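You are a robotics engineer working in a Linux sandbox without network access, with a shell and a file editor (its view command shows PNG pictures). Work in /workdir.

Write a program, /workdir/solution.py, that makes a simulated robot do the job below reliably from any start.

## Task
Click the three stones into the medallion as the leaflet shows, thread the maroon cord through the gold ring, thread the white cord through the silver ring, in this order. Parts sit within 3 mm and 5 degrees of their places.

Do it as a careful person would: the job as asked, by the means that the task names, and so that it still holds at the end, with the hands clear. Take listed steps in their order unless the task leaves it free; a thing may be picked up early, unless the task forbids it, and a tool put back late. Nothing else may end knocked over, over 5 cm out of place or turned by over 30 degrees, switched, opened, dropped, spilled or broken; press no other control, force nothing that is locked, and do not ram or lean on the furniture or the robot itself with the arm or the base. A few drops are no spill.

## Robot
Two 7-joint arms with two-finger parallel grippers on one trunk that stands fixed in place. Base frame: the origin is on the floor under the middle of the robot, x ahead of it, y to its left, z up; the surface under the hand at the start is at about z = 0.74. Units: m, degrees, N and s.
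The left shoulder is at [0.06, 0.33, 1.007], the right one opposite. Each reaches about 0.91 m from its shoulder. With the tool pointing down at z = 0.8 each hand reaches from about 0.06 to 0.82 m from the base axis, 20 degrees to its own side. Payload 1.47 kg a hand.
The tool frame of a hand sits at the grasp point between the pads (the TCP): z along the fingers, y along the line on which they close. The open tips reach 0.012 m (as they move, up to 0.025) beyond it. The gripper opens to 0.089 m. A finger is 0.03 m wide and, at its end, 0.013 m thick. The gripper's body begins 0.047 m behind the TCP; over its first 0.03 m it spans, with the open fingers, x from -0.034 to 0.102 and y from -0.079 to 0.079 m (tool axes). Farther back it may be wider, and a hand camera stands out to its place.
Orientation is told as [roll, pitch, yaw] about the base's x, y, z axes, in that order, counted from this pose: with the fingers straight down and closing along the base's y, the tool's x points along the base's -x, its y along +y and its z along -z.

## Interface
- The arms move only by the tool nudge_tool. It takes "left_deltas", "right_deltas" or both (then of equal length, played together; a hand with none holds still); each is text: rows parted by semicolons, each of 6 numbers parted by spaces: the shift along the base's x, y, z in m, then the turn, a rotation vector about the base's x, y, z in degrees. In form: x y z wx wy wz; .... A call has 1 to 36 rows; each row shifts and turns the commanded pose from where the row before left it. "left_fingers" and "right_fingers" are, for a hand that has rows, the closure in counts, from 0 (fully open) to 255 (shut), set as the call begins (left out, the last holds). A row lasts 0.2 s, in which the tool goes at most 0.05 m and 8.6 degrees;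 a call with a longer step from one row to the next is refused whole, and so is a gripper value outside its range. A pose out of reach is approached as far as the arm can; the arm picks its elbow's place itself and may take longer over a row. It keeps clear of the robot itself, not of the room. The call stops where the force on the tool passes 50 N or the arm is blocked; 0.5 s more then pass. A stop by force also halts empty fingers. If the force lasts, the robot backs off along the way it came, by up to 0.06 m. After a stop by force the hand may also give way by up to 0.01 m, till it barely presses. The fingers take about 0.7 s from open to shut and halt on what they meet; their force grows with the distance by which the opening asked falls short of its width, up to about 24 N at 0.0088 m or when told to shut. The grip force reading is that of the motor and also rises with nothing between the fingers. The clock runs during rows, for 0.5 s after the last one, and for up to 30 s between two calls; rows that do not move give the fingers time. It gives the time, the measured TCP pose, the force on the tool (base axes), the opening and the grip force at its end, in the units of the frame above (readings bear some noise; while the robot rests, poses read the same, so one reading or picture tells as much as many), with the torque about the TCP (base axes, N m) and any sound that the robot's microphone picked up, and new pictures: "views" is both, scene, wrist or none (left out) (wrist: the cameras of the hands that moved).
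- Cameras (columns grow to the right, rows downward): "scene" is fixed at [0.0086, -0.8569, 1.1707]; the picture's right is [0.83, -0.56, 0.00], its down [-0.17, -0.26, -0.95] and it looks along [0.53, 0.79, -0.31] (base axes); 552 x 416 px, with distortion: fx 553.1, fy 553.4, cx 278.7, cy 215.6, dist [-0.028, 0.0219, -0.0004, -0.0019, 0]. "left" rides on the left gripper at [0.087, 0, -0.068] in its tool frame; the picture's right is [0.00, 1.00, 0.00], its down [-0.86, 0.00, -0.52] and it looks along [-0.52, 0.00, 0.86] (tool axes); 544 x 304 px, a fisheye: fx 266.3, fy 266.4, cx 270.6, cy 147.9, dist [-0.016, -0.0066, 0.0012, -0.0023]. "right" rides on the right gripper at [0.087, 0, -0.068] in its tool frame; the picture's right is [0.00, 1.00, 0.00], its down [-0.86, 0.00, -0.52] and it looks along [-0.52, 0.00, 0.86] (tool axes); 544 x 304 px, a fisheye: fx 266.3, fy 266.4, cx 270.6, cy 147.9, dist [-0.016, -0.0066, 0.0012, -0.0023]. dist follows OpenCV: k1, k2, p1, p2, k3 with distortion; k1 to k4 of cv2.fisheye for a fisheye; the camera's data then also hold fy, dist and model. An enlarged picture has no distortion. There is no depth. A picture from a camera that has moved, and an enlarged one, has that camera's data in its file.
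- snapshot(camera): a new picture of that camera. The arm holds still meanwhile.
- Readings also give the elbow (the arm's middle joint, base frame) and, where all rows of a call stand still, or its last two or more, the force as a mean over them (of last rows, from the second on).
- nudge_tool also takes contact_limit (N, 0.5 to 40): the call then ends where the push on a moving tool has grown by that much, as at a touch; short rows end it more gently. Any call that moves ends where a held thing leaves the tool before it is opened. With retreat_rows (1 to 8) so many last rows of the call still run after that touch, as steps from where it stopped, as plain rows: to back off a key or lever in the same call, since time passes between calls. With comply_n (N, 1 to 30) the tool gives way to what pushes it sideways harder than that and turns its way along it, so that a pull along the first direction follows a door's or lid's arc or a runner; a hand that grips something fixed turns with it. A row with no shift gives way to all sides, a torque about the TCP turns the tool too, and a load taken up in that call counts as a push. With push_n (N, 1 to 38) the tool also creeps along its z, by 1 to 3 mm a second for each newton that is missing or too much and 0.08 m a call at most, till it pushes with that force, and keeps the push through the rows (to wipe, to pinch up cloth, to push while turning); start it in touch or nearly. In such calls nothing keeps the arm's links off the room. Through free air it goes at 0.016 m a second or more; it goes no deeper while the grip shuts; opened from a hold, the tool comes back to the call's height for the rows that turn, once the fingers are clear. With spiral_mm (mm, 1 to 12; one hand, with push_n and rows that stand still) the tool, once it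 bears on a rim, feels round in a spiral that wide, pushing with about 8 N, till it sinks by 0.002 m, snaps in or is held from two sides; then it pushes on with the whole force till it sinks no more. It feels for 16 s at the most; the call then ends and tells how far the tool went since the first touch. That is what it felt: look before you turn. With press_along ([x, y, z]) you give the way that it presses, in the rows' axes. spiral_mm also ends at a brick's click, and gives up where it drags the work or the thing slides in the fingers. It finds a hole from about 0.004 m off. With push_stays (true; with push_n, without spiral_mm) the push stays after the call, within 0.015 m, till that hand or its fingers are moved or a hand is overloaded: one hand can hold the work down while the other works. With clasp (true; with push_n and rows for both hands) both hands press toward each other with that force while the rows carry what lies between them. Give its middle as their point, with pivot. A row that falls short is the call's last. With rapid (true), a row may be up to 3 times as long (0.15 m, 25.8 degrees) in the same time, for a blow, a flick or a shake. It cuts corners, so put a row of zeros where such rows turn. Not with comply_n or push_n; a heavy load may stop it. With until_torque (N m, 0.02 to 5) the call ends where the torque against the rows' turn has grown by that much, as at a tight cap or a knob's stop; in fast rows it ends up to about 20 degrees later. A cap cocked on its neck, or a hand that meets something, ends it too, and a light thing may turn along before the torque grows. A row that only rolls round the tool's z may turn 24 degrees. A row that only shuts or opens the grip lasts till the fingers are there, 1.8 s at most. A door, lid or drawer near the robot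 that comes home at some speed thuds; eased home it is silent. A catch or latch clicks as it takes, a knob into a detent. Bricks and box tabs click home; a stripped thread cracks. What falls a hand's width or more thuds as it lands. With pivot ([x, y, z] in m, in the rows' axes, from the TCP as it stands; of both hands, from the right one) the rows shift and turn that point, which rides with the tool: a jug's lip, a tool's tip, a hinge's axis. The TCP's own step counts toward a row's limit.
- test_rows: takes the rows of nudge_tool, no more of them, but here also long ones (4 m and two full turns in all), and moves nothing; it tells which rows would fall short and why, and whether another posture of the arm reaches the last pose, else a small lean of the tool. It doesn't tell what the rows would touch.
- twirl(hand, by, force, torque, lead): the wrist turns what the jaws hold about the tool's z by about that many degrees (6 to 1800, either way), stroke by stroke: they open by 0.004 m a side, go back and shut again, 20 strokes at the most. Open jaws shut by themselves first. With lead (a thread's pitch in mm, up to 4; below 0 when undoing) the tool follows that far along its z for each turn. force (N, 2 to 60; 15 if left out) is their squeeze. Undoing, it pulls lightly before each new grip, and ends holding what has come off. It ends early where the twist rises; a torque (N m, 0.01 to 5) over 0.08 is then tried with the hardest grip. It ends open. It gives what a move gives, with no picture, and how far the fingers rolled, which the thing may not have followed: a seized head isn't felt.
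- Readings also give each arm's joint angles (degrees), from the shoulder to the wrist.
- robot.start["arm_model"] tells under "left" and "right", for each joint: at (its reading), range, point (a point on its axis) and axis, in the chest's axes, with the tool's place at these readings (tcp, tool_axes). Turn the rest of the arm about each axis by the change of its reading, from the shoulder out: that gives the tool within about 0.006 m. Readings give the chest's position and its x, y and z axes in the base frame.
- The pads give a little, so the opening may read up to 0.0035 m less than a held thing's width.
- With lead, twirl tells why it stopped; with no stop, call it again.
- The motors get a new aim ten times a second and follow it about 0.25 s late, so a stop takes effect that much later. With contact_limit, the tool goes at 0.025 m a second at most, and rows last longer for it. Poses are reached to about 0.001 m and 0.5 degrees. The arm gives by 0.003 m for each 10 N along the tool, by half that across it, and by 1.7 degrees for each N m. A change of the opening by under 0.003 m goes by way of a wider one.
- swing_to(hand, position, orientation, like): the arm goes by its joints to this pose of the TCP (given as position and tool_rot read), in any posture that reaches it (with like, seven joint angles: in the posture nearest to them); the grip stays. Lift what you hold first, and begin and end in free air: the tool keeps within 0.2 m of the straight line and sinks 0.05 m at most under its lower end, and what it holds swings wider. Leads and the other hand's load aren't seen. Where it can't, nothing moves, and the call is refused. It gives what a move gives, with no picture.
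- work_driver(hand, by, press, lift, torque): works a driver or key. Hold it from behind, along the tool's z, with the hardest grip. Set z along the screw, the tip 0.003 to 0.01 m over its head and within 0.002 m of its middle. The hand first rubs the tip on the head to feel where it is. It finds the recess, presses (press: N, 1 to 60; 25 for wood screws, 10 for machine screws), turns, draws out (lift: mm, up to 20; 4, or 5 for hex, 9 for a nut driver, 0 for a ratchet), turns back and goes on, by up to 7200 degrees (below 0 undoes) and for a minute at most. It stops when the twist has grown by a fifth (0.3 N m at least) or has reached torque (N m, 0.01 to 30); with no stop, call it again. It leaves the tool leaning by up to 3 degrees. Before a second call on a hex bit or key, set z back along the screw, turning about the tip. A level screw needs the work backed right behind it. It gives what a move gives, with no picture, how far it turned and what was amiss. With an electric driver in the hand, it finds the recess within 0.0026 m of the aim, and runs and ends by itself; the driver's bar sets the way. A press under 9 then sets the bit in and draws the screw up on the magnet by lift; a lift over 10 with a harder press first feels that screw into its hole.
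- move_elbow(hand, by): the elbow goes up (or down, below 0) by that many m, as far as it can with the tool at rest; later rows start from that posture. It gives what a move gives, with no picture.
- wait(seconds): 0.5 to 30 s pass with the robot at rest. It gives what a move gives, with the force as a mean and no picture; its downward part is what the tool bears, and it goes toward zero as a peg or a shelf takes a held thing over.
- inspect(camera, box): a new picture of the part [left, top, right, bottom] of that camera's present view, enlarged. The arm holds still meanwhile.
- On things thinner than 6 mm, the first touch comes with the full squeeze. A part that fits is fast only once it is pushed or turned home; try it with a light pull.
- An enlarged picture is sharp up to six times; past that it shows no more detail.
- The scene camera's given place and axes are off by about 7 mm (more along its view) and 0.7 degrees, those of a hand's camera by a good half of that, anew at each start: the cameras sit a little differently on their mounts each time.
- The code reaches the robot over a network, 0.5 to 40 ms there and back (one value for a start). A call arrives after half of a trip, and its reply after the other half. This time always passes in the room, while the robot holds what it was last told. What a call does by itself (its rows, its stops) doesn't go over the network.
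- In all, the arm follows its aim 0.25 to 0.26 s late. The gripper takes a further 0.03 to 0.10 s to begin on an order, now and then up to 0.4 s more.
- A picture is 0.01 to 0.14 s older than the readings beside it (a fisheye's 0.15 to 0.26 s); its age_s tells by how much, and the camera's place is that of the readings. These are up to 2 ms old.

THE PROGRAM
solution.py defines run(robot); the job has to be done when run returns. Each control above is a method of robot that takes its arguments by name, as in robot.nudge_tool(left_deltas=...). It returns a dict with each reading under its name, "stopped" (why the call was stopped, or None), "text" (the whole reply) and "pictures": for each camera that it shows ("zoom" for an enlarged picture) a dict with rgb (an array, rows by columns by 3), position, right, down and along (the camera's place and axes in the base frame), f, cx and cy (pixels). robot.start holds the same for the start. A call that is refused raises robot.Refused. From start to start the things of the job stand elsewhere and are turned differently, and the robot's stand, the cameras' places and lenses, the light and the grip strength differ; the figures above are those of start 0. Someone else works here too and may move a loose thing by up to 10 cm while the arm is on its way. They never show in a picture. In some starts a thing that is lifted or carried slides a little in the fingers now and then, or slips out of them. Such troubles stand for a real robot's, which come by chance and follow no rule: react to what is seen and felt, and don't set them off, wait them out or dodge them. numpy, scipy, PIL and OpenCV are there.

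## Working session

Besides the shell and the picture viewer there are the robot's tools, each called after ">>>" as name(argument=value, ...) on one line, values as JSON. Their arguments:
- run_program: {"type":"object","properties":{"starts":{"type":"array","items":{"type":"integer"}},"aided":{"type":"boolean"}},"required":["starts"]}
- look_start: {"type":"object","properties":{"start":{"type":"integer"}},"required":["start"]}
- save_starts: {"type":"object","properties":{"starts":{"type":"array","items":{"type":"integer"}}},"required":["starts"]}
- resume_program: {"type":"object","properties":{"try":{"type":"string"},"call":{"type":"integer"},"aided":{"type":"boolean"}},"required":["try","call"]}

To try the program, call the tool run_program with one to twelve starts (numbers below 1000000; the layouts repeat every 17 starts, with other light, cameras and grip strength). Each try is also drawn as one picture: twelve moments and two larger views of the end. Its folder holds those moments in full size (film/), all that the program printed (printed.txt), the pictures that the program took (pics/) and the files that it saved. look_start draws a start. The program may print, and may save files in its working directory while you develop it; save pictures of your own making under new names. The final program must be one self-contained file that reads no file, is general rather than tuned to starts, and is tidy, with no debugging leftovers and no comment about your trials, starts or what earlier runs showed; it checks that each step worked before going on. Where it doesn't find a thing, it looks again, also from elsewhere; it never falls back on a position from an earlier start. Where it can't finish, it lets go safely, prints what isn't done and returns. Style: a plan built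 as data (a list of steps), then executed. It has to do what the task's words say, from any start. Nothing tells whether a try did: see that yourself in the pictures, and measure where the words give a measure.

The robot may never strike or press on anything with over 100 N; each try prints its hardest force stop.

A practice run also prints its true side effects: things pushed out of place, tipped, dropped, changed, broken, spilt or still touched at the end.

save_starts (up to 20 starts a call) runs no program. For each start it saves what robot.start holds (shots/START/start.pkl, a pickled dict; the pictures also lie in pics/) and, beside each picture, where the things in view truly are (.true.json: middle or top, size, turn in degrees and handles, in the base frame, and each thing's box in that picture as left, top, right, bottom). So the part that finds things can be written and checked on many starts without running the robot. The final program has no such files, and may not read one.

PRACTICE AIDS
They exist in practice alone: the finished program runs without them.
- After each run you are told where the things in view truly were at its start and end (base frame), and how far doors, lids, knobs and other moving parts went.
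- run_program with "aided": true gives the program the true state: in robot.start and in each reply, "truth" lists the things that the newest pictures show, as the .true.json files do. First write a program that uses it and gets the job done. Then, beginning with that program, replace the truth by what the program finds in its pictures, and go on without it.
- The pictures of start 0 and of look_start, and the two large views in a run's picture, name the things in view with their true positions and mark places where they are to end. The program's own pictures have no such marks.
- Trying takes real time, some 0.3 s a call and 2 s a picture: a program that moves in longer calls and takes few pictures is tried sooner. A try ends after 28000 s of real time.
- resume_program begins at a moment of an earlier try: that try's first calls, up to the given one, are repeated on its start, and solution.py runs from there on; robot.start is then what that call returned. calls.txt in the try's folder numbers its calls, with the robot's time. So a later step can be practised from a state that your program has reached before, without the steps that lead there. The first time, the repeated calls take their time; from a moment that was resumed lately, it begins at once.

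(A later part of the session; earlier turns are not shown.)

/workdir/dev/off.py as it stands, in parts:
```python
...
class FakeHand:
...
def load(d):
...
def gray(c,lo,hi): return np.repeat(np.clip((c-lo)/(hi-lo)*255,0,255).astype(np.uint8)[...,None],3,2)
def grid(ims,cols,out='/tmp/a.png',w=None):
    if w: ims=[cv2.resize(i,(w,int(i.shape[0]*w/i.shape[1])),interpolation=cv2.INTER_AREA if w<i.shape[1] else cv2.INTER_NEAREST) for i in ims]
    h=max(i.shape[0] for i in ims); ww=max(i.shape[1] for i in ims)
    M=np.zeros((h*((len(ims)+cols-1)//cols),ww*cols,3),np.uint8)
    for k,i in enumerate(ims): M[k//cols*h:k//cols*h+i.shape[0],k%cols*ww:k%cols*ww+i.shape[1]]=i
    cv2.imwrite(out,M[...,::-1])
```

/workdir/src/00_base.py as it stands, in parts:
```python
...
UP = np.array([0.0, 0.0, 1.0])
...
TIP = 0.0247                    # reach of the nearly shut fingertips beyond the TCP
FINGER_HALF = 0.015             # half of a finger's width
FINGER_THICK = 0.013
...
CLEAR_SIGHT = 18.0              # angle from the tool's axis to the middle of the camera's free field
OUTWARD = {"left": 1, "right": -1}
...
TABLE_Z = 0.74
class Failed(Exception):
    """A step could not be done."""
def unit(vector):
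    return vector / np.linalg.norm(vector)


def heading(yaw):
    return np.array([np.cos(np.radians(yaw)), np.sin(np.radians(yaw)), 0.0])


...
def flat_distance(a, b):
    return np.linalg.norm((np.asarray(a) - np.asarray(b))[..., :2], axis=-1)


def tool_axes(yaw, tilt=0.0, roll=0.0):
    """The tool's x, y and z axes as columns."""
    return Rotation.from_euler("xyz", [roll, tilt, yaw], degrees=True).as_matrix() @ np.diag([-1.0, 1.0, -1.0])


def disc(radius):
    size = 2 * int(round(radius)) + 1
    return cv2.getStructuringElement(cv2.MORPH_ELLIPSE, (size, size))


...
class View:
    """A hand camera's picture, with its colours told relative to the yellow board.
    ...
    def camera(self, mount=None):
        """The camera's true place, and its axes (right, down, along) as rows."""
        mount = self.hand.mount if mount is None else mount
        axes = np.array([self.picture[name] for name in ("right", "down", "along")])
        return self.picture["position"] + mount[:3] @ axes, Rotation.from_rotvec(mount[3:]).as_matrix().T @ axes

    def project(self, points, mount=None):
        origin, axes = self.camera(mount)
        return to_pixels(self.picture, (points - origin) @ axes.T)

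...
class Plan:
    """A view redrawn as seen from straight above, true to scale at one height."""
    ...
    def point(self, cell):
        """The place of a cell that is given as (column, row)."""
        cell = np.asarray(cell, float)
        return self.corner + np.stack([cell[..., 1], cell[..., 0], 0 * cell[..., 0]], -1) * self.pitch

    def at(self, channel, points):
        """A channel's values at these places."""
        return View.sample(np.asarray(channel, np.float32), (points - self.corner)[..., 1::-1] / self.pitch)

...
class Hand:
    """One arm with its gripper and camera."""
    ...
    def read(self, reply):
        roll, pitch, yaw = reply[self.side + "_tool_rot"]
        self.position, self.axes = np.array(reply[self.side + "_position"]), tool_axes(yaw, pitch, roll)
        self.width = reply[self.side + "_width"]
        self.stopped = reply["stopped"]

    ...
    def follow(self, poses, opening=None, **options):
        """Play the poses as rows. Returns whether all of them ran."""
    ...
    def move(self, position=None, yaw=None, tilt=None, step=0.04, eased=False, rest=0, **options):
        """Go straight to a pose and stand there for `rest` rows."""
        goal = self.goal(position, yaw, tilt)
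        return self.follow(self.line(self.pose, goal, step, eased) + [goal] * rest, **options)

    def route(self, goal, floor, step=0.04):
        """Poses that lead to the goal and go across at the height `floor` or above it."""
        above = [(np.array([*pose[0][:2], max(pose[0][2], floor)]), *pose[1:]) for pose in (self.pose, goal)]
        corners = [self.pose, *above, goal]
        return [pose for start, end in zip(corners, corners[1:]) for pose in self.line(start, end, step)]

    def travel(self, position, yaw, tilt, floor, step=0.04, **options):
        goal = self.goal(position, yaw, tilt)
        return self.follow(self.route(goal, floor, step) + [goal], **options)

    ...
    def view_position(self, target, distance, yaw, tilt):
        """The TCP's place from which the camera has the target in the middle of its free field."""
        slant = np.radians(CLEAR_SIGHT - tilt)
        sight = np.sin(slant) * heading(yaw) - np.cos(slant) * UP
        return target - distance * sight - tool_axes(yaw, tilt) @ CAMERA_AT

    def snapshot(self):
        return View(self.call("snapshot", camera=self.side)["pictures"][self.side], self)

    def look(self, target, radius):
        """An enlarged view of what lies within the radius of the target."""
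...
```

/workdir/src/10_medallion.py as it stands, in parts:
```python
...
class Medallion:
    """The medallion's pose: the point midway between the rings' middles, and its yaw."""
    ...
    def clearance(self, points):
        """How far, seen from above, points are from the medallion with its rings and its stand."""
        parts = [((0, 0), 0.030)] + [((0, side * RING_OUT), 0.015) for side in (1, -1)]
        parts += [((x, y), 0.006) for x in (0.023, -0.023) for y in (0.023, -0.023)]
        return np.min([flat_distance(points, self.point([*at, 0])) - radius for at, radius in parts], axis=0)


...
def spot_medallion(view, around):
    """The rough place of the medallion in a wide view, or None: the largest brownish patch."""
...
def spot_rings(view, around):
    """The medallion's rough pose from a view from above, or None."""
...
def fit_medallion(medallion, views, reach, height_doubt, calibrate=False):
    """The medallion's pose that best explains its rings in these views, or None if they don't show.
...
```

```bash
cd /workdir && cat > dev/t3.py <<'E'
from off import *
ims=[]
for d in sorted(glob.glob('../runs/01[23]_*')):
    log,H,V,T=load(d); M=np.array(T['gold medallion']['centre'])
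    s=View(V[0][3],H['right'])
    P=Plan(s,M*[1,1,0]+[0,0,0.757],(0.26,0.46))
    o=[]
    for n,f in (('green',P.green),('red',-P.green),('blue',P.blue)):
        c=np.array(T[n+' stone']['centre']); g=c+np.mgrid[-12:13,-12:13,0:1].reshape(3,-1).T*1e-3
        v=P.at(f,g); k=np.argsort(-v)[:50]
        o.append(np.array([np.median(P.at(ch,g[k])) for ch in (P.green,P.blue,P.light)]).round(2))
    print(d[8:],*o)
    if len(ims)<6: ims+=[np.maximum(gray(P.green,-1,1),0),gray(P.blue,-0.5,2)//(2-P.board[...,None]).astype(np.uint8)]
grid(ims,2,w=800)
E
cd dev && python t3.py
```

```text
012_start0 [ 0.82  0.89 -0.85] [-0.59  0.06 -0.68] [ 0.21  1.35 -0.95]
012_start2 [ 0.86  0.89 -0.85] [-0.74 -0.08 -0.79] [ 0.22  1.37 -1.19]
012_start3 [ 0.9   0.93 -0.8 ] [-0.05 -0.02 -0.28] [ 0.28  1.58 -1.2 ]
012_start4 [ 0.89  0.93 -0.84] [-0.78 -0.07 -0.71] [ 0.24  1.41 -1.08]
013_start22 [ 0.8   0.87 -0.88] [-0.6   0.04 -0.74] [ 0.21  1.38 -1.02]
013_start23 [ 0.88  0.93 -0.85] [-0.71 -0.04 -0.73] [ 0.31  1.55 -1.22]
013_start25 [ 0.78  0.88 -0.88] [-0.67 -0.04 -0.77] [ 0.25  1.45 -1.07]
013_start26 [ 0.91  0.93 -0.81] [-0.64 -0.   -0.69] [ 0.21  1.32 -1.03]
013_start28 [ 0.87  0.91 -0.74] [-0.7  -0.09 -0.79] [ 0.29  1.54 -1.17]
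013_start30 [ 0.84  0.92 -0.86] [-0.72 -0.03 -0.77] [ 0.27  1.47 -1.14]
013_start32 [ 0.85  0.9  -0.8 ] [-0.71 -0.05 -0.78] [ 0.29  1.5  -1.16]
013_start33 [ 0.92  0.94 -0.82] [-0.7   0.06 -0.71] [ 0.28  1.48 -1.15]
```

View /tmp/a.png

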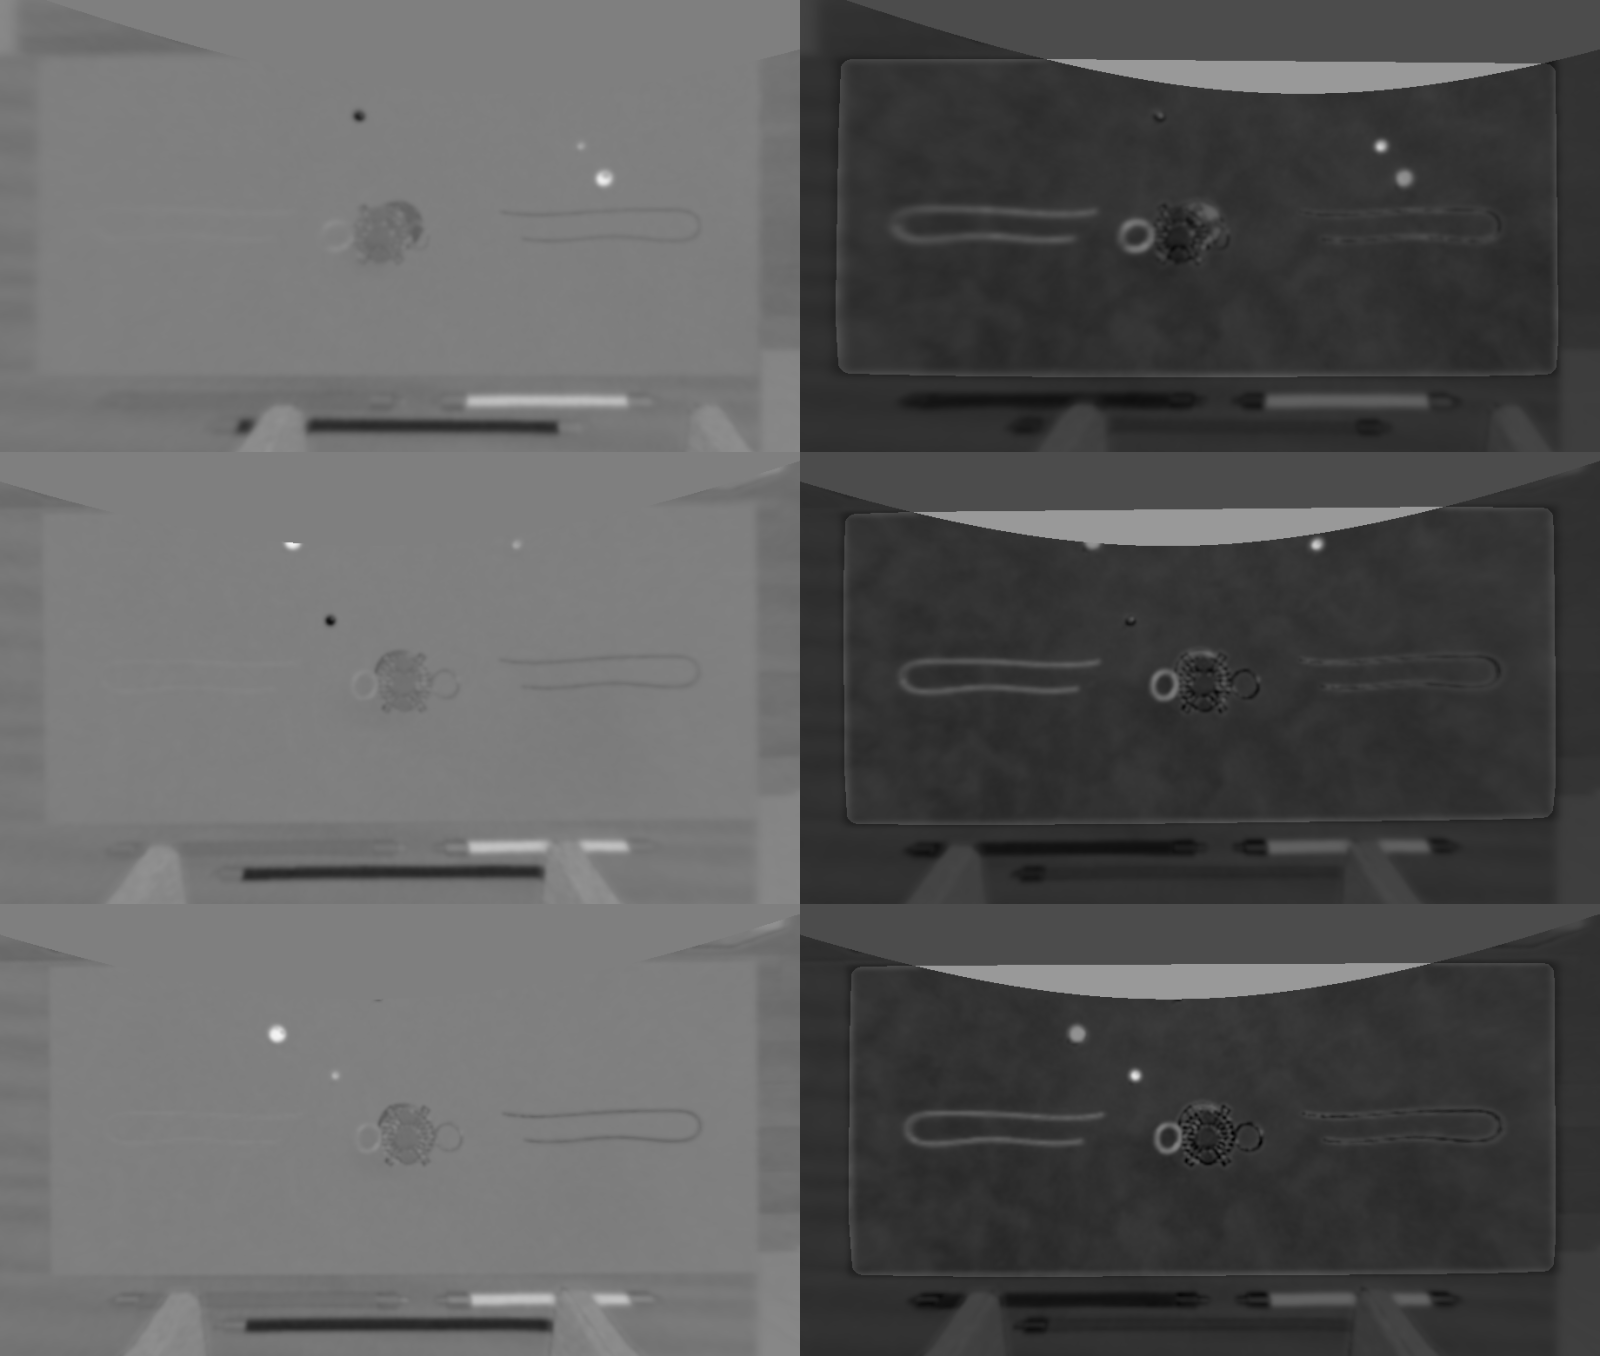

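```bash
cd /workdir && cat >> dev/off.py <<'E'
import json
def loadpic(f,hand=None):
    p={k:(np.array(v) if isinstance(v,list) else v) for k,v in json.load(open(f.replace('.png','.json'))).items()}
    p['rgb']=cv2.imread(f)[...,::-1].copy()
    return View(p,hand or FakeHand('right'))
E
cat > dev/t4.py <<'E'
from off import *
ims=[]
for n in (10,19,27,45,53,61,77,87,92,100):
    v=loadpic('../runs/006_start1/pics/%03d_zoom.png'%n)
    ims+=[v.rgb,gray(v.green,-1.5,1.5),gray(v.blue,-0.5,2.5)]
grid(ims,6,w=300)
E
cd dev && python t4.py
```

```text
(no output)
```

View /tmp/a.png

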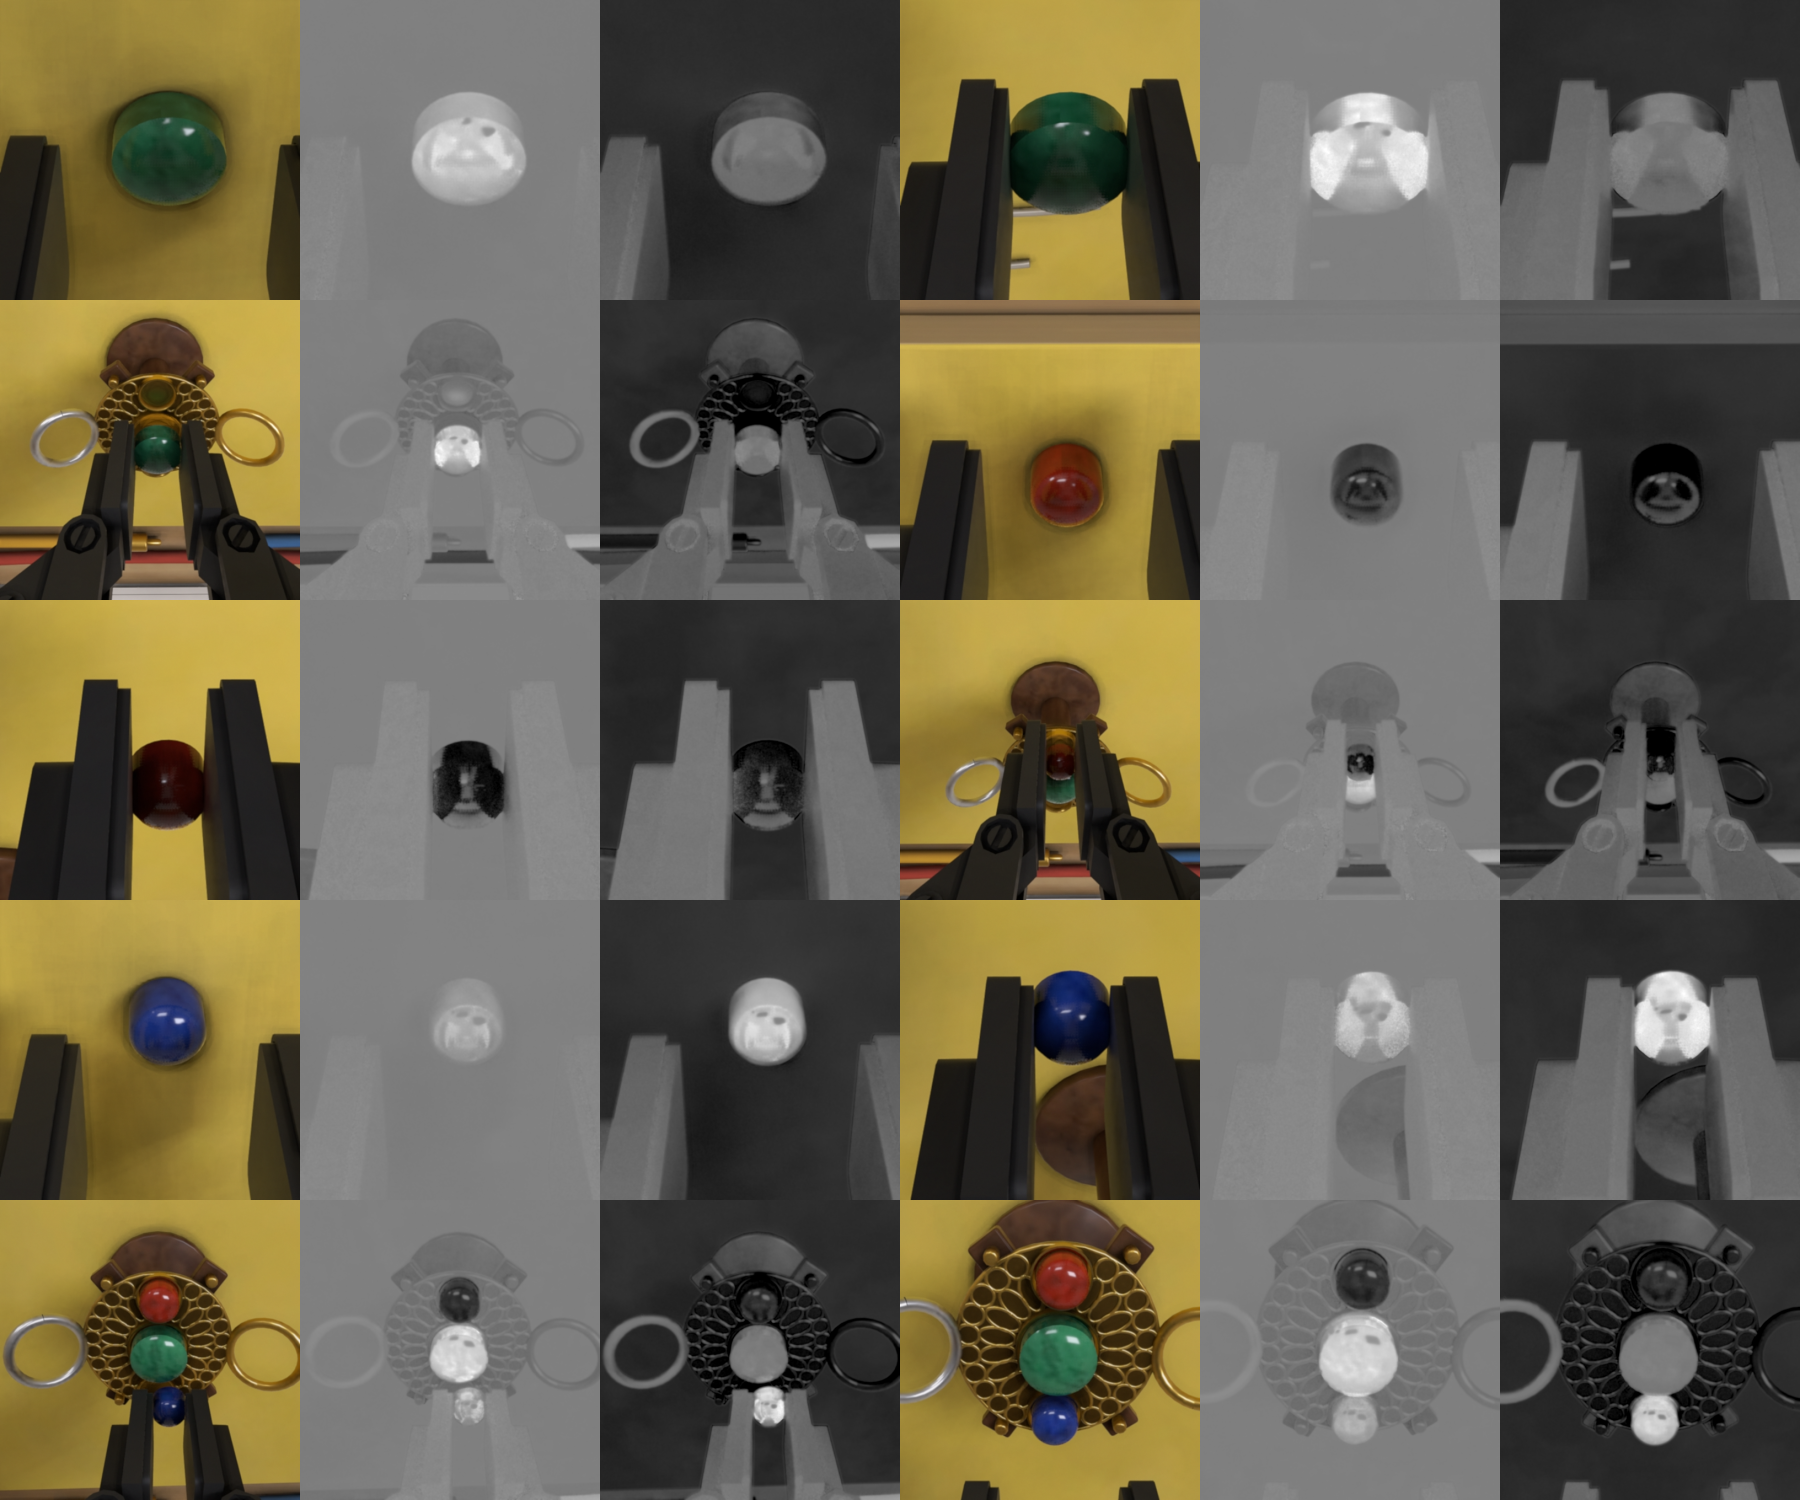

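```bash
cd /workdir && cat > src/20_bench.py <<'E'


# ---------------------------------------------------------------------------------------------
# The workplace

SEARCH_SPOTS = [(0.37, 0.0), (0.45, -0.2), (0.45, 0.2), (0.28, -0.2), (0.28, 0.2)]
CALIBRATION_VIEWS = [(0.19, 10, -15), (0.19, 90, 30), (0.3, 90, 0), (0.19, 180, -15), (0.19, 180, 30)]


class Bench:
    """The two hands, what they have heard, and what is known of the medallion."""

    def __init__(self, robot):
        self.sounds = []
        self.hands = {side: Hand(robot, side, self.sounds) for side in OUTWARD}
        self.active = list(self.hands.values())
        self.medallion = None

    @property
    def safe_z(self):
        """The TCP's height at which fingers and a held stone pass over everything."""
        return self.medallion.centre[2] + 0.055 if self.medallion else TABLE_Z + 0.2

    def heard(self, sound, since):
        return any(sound in line for line in self.sounds[since:])

    def park(self, hand):
        hand.travel([0.33, 0.47 * hand.outward, TABLE_Z + 0.33], 90 * hand.outward, 0, self.safe_z + 0.08)

    def use(self, side):
        """This hand, with the other one out of its way."""
        for hand in self.active:
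            if hand.side != side:
                self.park(hand)
        self.active = [self.hands[side]]
        return self.hands[side]

    def best_hand(self, point):
        """The hand that reaches this point neither folded up nor stretched."""
        return self.use(min(OUTWARD, key=lambda side: abs(flat_distance(point, [0.06, 0.33 * OUTWARD[side], 0]) - 0.41)))

    def face(self, hand, target, distance, yaw, tilt=CLEAR_SIGHT):
        """Bring the hand's camera to where it sees the target from this distance."""
        return hand.travel(hand.view_position(target, distance, yaw, tilt), yaw, tilt, self.safe_z, rest=1)

    def track_medallion(self, view):
        """Correct the medallion's pose from a view. Returns whether both rings showed."""
        found = fit_medallion(self.medallion, [view], 0.005, 0.0001)
        self.medallion = found or self.medallion
        return found is not None


def find_medallion(bench):
    """Find the medallion and both of its rings."""
    for x, y in SEARCH_SPOTS:
        hand = bench.use("left" if y > 0 else "right")
        spot = np.array([x, y, TABLE_Z + 0.06])
        bench.face(hand, spot, 0.38, 10 * hand.outward)
        rough = spot_medallion(hand.snapshot(), spot)
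        if rough is None:
            continue
        rough = rough + 0.02 * UP
        bench.face(hand, rough, 0.24, 10 * hand.outward)
        view = hand.look(rough, 0.09)
        guess = spot_rings(view, rough)
        bench.medallion = guess and fit_medallion(guess, [view], 0.004, 0.02)
        if bench.medallion:
            return
    raise Failed("the medallion was not found")


def calibrate(bench, side):
    """Look at the rings from all round, to learn their place and how the hand's camera sits."""
    hand = bench.use(side)
    for turn in (0, 35):
        views = []
        for distance, yaw, tilt in CALIBRATION_VIEWS:
            bench.face(hand, bench.medallion.centre, distance, (yaw + turn) * hand.outward, tilt)
            views.append(hand.look(bench.medallion.centre, 0.066))
        rough = fit_medallion(bench.medallion, views, 0.016, 0.02, calibrate=True)
        fine = rough and fit_medallion(rough, views, 0.002, 0.02, calibrate=True)
        if fine:
            bench.medallion = fine
            note("calibrated", side, fine.centre, fine.yaw, hand.mount * 1e3)  # DEV
            return
    raise Failed(f"the {side} camera does not see the rings")
E
cat > src/30_stones.py <<'E'


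# ---------------------------------------------------------------------------------------------
# The stones

STONE_WALL, STONE_HEIGHT = 0.0085, 0.011    # a stone is a cylinder with a shallow dome
GRIP_HEIGHT = 0.0042                        # from a held stone's foot up to the fingertips
OUTLINE_ANGLES = np.arange(0, 360, 10)      # directions in a picture; 270 is up


@dataclass(frozen=True)
class Stone:
    name: str
    radius: float
    cup_x: float    # its cup's place along the medallion

    def signal(self, picture):
        """About one on this stone and zero on the board."""
        if self.name == "red":
            value = -picture.green / 0.8
        elif self.name == "green":
            value = picture.green / 0.8 - np.maximum(picture.blue - picture.green - 0.5, 0)
        else:
            value = (picture.blue - 1.5 * np.maximum(picture.green - 0.3 * picture.blue, 0)) / 1.5
        return np.clip(value, 0, 1.5)

    def body(self, foot, axis=UP):
        """Points that span the stone, whose axis rises from the middle of its foot."""
        across = unit(np.cross(axis, [0.36, 0.48, 0.8] if abs(axis[2]) > 0.99 or abs(axis[2]) < 0.5 else UP))
        angles = np.radians(np.arange(0, 360, 7.5))[:, None]
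        rim = self.radius * (np.cos(angles) * across + np.sin(angles) * np.cross(axis, across))
        dome = [(share, STONE_HEIGHT - (STONE_HEIGHT - STONE_WALL) * share ** 2) for share in (1, 0.7, 0.35)]
        return np.concatenate([foot + share * rim + height * axis for share, height in [(1, 0), *dome]])


# As on the leaflet: seen from above with the gold ring to the left, red is nearest and blue farthest.
GREEN, RED, BLUE = Stone("green", 0.010, 0.0), Stone("red", 0.0065, -0.0197), Stone("blue", 0.0065, 0.0197)
STONES = (GREEN, RED, BLUE)


def extents(pixels, angles=OUTLINE_ANGLES):
    """How far a set of pixels reaches in each direction."""
    angles = np.radians(angles)
    return (pixels @ np.array([np.cos(angles), np.sin(angles)])).max(axis=0)


def stone_outline(view, stone, near, level=0.33):
    """The pixels of the stone's outline in a close view, or None if it is not about there."""
    scale, expected = view.scale(near), view.project(near)
    mask = cv2.morphologyEx((stone.signal(view) > level).astype(np.uint8), cv2.MORPH_OPEN, disc(0.0028 * scale))
    full = np.pi * (stone.radius * scale) ** 2
    outlines = [contour[:, 0] for contour in cv2.findContours(mask, cv2.RETR_EXTERNAL, cv2.CHAIN_APPROX_NONE)[0]
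                if 0.45 * full < cv2.contourArea(contour) < 1.9 * full
                and np.linalg.norm(contour[:, 0].mean(axis=0) - expected) < 0.02 * scale]
    return min(outlines, key=lambda outline: np.linalg.norm(outline.mean(axis=0) - expected), default=None)


def fit_upright(view, stone, foot):
    """The middle of an upright stone's foot, at the height of the guess, and the fit's miss."""
    outline = stone_outline(view, stone, foot + 0.005 * UP)
    if outline is None:
        return None, np.inf
    seen, scale = extents(outline), view.scale(foot)

    def misses(state):
        return (extents(view.project(stone.body(foot + [*state[:2], 0]))) - seen) / scale + state[2]

    fit = least_squares(misses, np.zeros(3), x_scale=0.001, diff_step=None, loss="soft_l1", f_scale=0.0003)
    note("upright", stone.name, foot + [*fit.x[:2], 0], "grow %.2f miss %.2f" % (fit.x[2] * 1e3, np.sqrt(np.mean(fit.fun ** 2)) * 1e3))  # DEV
    return foot + [*fit.x[:2], 0], np.sqrt(np.mean(fit.fun ** 2))


def spot_stones(view, bench):
    """The rough foot of each stone that a wide view shows on the board."""
    medallion = bench.medallion
    plan = Plan(view, medallion.centre - (RING_HEIGHT - 0.006) * UP, (0.25, 0.45), 0.0015)
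    on_medallion = np.zeros(plan.board.shape, np.uint8)
    origin, _ = view.camera()
    top = medallion.centre - origin
    shadow = origin + top * (plan.corner[2] - origin[2]) / top[2]
    cv2.circle(on_medallion, np.int32((shadow - plan.corner)[1::-1] / plan.pitch).tolist(), int(0.036 / plan.pitch), 1, -1)
    found = {}
    for stone in STONES:
        radius = np.hypot(*np.mgrid[-14:15, -14:15]) * plan.pitch - stone.radius
        on, off = radius < -0.002, abs(radius - 0.007) < 0.002
        signal = stone.signal(plan)
        score = cv2.filter2D(signal, -1, on / on.sum() - 2 * off / off.sum()) * plan.board * (1 - on_medallion)
        _, best, _, cell = cv2.minMaxLoc(score)
        note("spot", stone.name, round(best, 2), plan.point(cell))  # DEV
        if best > 0.4:
            found[stone] = plan.point(cell) - 0.006 * UP
    return found


def find_stone(bench, stone):
    """Look over the board, from several places if need be. Returns the places of all loose stones seen."""
    for x, y in [(-0.08, 0), (-0.06, -0.18), (-0.06, 0.18), (0.08, -0.12), (0.08, 0.12)]:
        spot = bench.medallion.centre + [x, y, -RING_HEIGHT]
        hand = bench.active[0] if y == 0 else bench.best_hand(spot)
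        bench.face(hand, spot, 0.36, 180 * hand.outward)
        found = spot_stones(hand.snapshot(), bench)
        if stone in found:
            return found
    raise Failed(f"the {stone.name} stone was not found")


def gripper_clearance(medallion, tcp, yaw):
    """The room between the medallion and a gripper that reaches down to the board."""
    along = np.linspace(-1, 1, 13)
    outline = [(x * half_x, y * half_y, 0) for half_x, half_y in ((0.017, 0.047), (0.010, 0.087)) for x in (-1, 1) for y in along]
    return medallion.clearance(tcp + np.array(outline) @ tool_axes(yaw).T).min()


def finger_footprint(tcp, yaw, opening):
    """Points that cover the two fingertips, seen from above."""
    grid = [(x, side * (opening / 2 + y), 0) for x in np.linspace(-FINGER_HALF, FINGER_HALF, 7)
            for y in np.linspace(0, FINGER_THICK, 4) for side in (1, -1)]
    return tcp + np.array(grid) @ tool_axes(yaw).T


def stone_opening(stone):
    return 2 * stone.radius + 0.014


def stone_lead(stone):
    """How far ahead of the TCP a stone is held, so that the fingers keep off its neighbour."""
    return 0.007 if stone.cup_x else 0.0


def choose_stone_yaw(bench, hand, stone, places):
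    """The yaw at which the hand has most room for this stone and its camera sees it."""
    foot = places[stone]

    def merit(yaw):
        tcp = foot - stone_lead(stone) * heading(yaw)
        sight = foot - np.linspace(0.02, 0.075, 8)[:, None] * heading(yaw)
        fingers = finger_footprint(tcp, yaw, stone_opening(stone))
        rooms = [gripper_clearance(bench.medallion, tcp, yaw), bench.medallion.clearance(sight).min()]
        rooms += [flat_distance(fingers, place).min() - other.radius for other, place in places.items() if other != stone]
        return min(*rooms, 0.015) - 0.00002 * abs(yaw - 130 * hand.outward)

    return max(np.arange(30, 271, 10) * hand.outward, key=merit)


def pick_stone(bench, stone):
    """Take the stone up. Returns the hand and the foot's place in its tool frame, or None."""
    places = find_stone(bench, stone)
    hand, foot = bench.best_hand(places[stone]), places[stone]
    yaw = choose_stone_yaw(bench, hand, stone, places)

    def grasp():
        return foot - stone_lead(stone) * heading(yaw) + (GRIP_HEIGHT + TIP) * UP

    hand.travel([*grasp()[:2], bench.safe_z], yaw, 0, bench.safe_z, opening=stone_opening(stone), rest=1)
    for height in (0.018, 0.0):
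        seen, miss = fit_upright(hand.look(foot + 0.005 * UP, 0.025), stone, foot)
        if seen is None or miss > 0.0006 or gripper_clearance(bench.medallion, grasp() + seen - foot, yaw) < 0.002:
            return None
        foot = seen
        hand.move(np.array([*grasp()[:2], hand.aim[2]]))
        if not hand.move(grasp() + height * UP, step=0.004 if height == 0 else 0.02, rest=1, **({} if height else {"contact_limit": 3})):
            return None
    for _ in range(3):
        if abs(hand.position[2] - grasp()[2]) < 0.0006:
            break
        hand.move(hand.aim + 0.7 * (grasp()[2] - hand.position[2]) * UP, rest=1)
    hand.fingers(0)
    held = (foot - hand.position) @ hand.axes * [1, 0, 1]
    note("grasp", hand.side, yaw, held * 1e3, hand.width)  # DEV
    hand.move([*hand.aim[:2], bench.safe_z], step=0.02)
    return (hand, held) if holds(hand, stone) else None


def holds(hand, stone):
    return abs(hand.width - 2 * stone.radius) < 0.0022


def measure_held(view, hand, stone, held):
    """The held stone's foot in the tool frame, from the edge of its foot in a view, or None."""
    def foot(state):
        return hand.position + hand.axes @ (held + [*state, 0])

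    outline = stone_outline(view, stone, foot((0, 0)) + 0.005 * UP, level=0.75 if stone is BLUE else 0.45)
    if outline is None:
        return None
    angles = np.arange(235, 306, 5)
    seen, scale = extents(outline, angles), view.scale(foot((0, 0)))
    fit = least_squares(lambda state: (extents(view.project(stone.body(foot(state))), angles) - seen) / scale * 1000, np.zeros(2), x_scale=0.001)
    note("held", stone.name, fit.x * 1e3, "miss %.2f" % np.sqrt(np.mean(fit.fun ** 2)))  # DEV
    return held + [fit.x[0], 0, 0]


def click_in(bench, hand, stone, held):
    """Lower the held stone into its cup. Returns whether it snapped in."""
    turn = 180 if stone.cup_x >= 0 else 0
    yaw = bench.medallion.yaw + turn * hand.outward

    def seat():
        return bench.medallion.point([stone.cup_x, 0, CUP_FLOOR]) - tool_axes(yaw) @ held

    if not hand.travel(seat() + 0.015 * UP, yaw, 0, bench.safe_z, step=0.025, rest=2) or not holds(hand, stone):
        return False
    view = hand.look(bench.medallion.centre, 0.062)
    ok = bench.track_medallion(view)
    note("track", ok, bench.medallion.centre, bench.medallion.yaw)  # DEV
    measure_held(hand.look(hand.position + hand.axes @ held, 0.02), hand, stone, held)
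    since = len(bench.sounds)
    heights = [0.015, 0.012, 0.009, 0.007, *np.arange(0.006, -0.003, -0.0007)]
    hand.follow([hand.goal(seat() + height * UP, yaw, 0) for height in heights], contact_limit=3)
    note("touch", (hand.position - seat()) * 1e3, bench.sounds[since:], hand.stopped)  # DEV
    if not bench.heard("snap", since) and holds(hand, stone):
        hand.move(rest=2, push_n=10, spiral_mm=4)
        note("spiral", (hand.position - seat()) * 1e3, bench.sounds[since:], hand.stopped)  # DEV
    return bench.heard("snap", since)


def set_stone(bench, stone):
    """Click a stone into its cup."""
    for _ in range(5):
        grip = pick_stone(bench, stone)
        if grip is None:
            note("no grip")  # DEV
            continue
        hand, held = grip
        for _ in range(3):
            snapped = click_in(bench, hand, stone, held)
            if snapped or not holds(hand, stone):
                break
        if snapped:
            since = len(bench.sounds)
            hand.fingers(2 * stone.radius + 0.008)
            hand.move(hand.aim + 0.03 * UP, step=0.008)
            note("released", bench.sounds[since:])  # DEV
            return
        note("lost", hand.width, hand.stopped)  # DEV
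        if holds(hand, stone):
            break
    raise Failed(f"the {stone.name} stone is not in its cup")
E
cat > src/90_plan.py <<'E'


# ---------------------------------------------------------------------------------------------
# The job

PLAN = [
    ("find the medallion", find_medallion),
    ("calibrate the right camera", calibrate, "right"),
    ("calibrate the left camera", calibrate, "left"),
    ("click in the green stone", set_stone, GREEN),
    ("click in the red stone", set_stone, RED),
    ("click in the blue stone", set_stone, BLUE),
]


def run(robot):
    bench = Bench(robot)
    for index, (label, step, *arguments) in enumerate(PLAN):
        try:
            step(bench, *arguments)
        except (Failed, robot.Refused) as reason:
            print(f"Stopped: {reason}. Not done: {'; '.join(entry[0] for entry in PLAN[index:])}.")
            break
        print(f"Done: {label}.")
    for hand in bench.active:
        bench.face(hand, bench.medallion.centre, 0.22, 180 * hand.outward)  # DEV
        hand.snapshot()  # DEV
        bench.park(hand)
E
python - <<'E'
import re
p='/workdir/src/00_base.py'; s=open(p).read()
s=s.replace('''    def travel(self, position, yaw, tilt, floor, step=0.04, **options):
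        goal = self.goal(position, yaw, tilt)
        return self.follow(self.route(goal, floor, step) + [goal], **options)''','''    def travel(self, position, yaw, tilt, floor, step=0.04, rest=0, **options):
        goal = self.goal(position, yaw, tilt)
        return self.follow(self.route(goal, floor, step) + [goal] * rest, **options)''')
open(p,'w').write(s)
E
cat > dev/tail.py <<'E'


# ---- dev tail
import pickle as _pickle, traceback as _tb
np.set_printoptions(precision=4, suppress=True, linewidth=170)
_REC = None
def note(*a):
    with open('notes.txt', 'a') as f: print('[%d]' % (len(_REC.log) - 1), *a, file=f)
class _Rec:
    def __init__(s, robot):
        s._r = robot; s.start = robot.start; s.Refused = robot.Refused; s.log = [('start', {}, robot.start)]
    def __getattr__(s, name):
        def f(**k):
            r = getattr(s._r, name)(**k); s.log.append((name, k, r))
            h = [l for l in r['text'].splitlines() if l.startswith('heard')]
            if h or (r['stopped'] and 'contact_limit' not in k and 'spiral_mm' not in k): note('  !!', name, h, r['stopped'])
            return r
        return f
_real_run = run
def run(robot):
    global _REC
    _REC = _Rec(robot)
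    try: _real_run(_REC)
    finally: _pickle.dump(_REC.log, open('log.pkl', 'wb'))
E
cat > mk.sh <<'E'
#!/bin/bash
# mk.sh dev [extra]  -> solution.py with logging;  mk.sh final -> clean solution.py
cd /workdir
if [ "$1" = final ]; then cat src/*.py | grep -v '# DEV$' > solution.py; else cat src/*.py $2 dev/tail.py > solution.py; fi
python -m py_compile solution.py && wc -l solution.py
E
chmod +x mk.sh && ./mk.sh dev && echo "def note(*a): print(*a)" >> dev/off.py && cat > dev/t5.py <<'E'
from off import *
h=FakeHand('right'); h.mount=np.r_[np.array([-3.205,-0.481,2.962])*1e-3,np.radians([0.027,0.275,0.094])]
for n,s,c in ((10,GREEN,[0.264,-0.223]),(45,RED,[0.232,-0.036]),(77,BLUE,[0.261,-0.115])):
    v=loadpic('../runs/006_start1/pics/%03d_zoom.png'%n,h)
    fit_upright(v,s,np.array([*c,0.752]))
for d in sorted(glob.glob('../runs/01[23]_*'))[:12:3]:
    log,H,V,T=load(d); M=np.array(T['gold medallion']['centre'])
    class B: medallion=Medallion(M,0)
    for v in V:
        if v[1]=='snapshot':
            note=lambda *a: print(a[1],a[2],end=' ')
            f=spot_stones(View(v[3],H[v[2]]),B)
            print({s.name:((p-T[s.name+' stone']['centre'])*1e3)[:2].round() for s,p in f.items()})
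E
cd dev && python t5.py
```

```text
792 solution.py
upright green [ 0.263 -0.223  0.752] grow -0.66 miss 0.29
upright red [ 0.231 -0.036  0.752] grow -0.48 miss 0.15
upright blue [ 0.26  -0.115  0.752] grow -0.34 miss 0.11
spot green 0.76 [0.34  0.089 0.758]
spot red 0.71 [ 0.27  -0.193  0.758]
spot blue 0.82 [0.302 0.062 0.758]
{'green': array([-1.,  1.]), 'red': array([-2., -5.]), 'blue': array([-3.,  0.])}
spot green 0.8 [0.343 0.095 0.758]
spot red 0.85 [ 0.271 -0.187  0.758]
spot blue 0.83 [0.305 0.068 0.758]
{'green': array([2., 7.]), 'red': array([0., 1.]), 'blue': array([1., 6.])}
spot green 0.83 [0.349 0.089 0.758]
spot red 0.91 [ 0.279 -0.187  0.758]
spot blue 0.87 [0.313 0.064 0.758]
{'green': array([8., 1.]), 'red': array([8., 1.]), 'blue': array([8., 2.])}
spot green 0.89 [ 0.285 -0.169  0.758]
spot red 0.93 [ 0.348 -0.028  0.758]
spot blue 0.86 [0.316 0.171 0.758]
{'green': array([ 7., -1.]), 'red': array([ 7., -4.]), 'blue': array([ 7., -8.])}
spot green 0.95 [ 0.274 -0.165  0.758]
spot red 0.93 [ 0.337 -0.024  0.758]
spot blue 0.92 [0.305 0.175 0.758]
{'green': array([-4.,  3.]), 'red': array([-4.,  0.]), 'blue': array([-4., -4.])}
spot green 0.95 [ 0.276 -0.172  0.758]
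spot red 0.91 [ 0.337 -0.028  0.758]
spot blue 0.91 [0.304 0.175 0.758]
{'green': array([-3., -4.]), 'red': array([-4., -4.]), 'blue': array([-5., -4.])}
spot green 0.76 [0.24  0.146 0.758]
spot red 0.8 [ 0.289 -0.111  0.758]
spot blue 0.89 [ 0.289 -0.028  0.758]
{'green': array([-1.,  4.]), 'red': array([-2.,  5.]), 'blue': array([-2.,  5.])}
spot green 0.84 [0.246 0.136 0.758]
spot red 0.85 [ 0.295 -0.122  0.758]
spot blue 0.95 [ 0.295 -0.04   0.758]
{'green': array([ 5., -6.]), 'red': array([ 4., -6.]), 'blue': array([ 4., -7.])}
spot green 0.85 [0.241 0.139 0.758]
spot red 0.81 [ 0.289 -0.117  0.758]
spot blue 0.99 [ 0.289 -0.034  0.758]
{'green': array([ 0., -3.]), 'red': array([-2., -1.]), 'blue': array([-2., -1.])}
spot green 0.88 [0.373 0.172 0.758]
spot red 0.87 [ 0.303 -0.081  0.758]
spot blue 0.94 [0.415 0.081 0.758]
{'green': array([ 6., -6.]), 'red': array([ 4., -6.]), 'blue': array([ 6., -7.])}
spot green 0.89 [0.366 0.181 0.758]
spot red 0.99 [ 0.297 -0.07   0.758]
spot blue 1.02 [0.408 0.09  0.758]
{'green': array([-2.,  3.]), 'red': array([-2.,  5.]), 'blue': array([-2.,  2.])}
spot green 0.83 [0.371 0.173 0.758]
spot red 0.81 [ 0.304 -0.073  0.758]
spot blue 0.95 [0.411 0.086 0.758]
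{'green': array([ 3., -5.]), 'red': array([6., 2.]), 'blue': array([ 1., -2.])}
```

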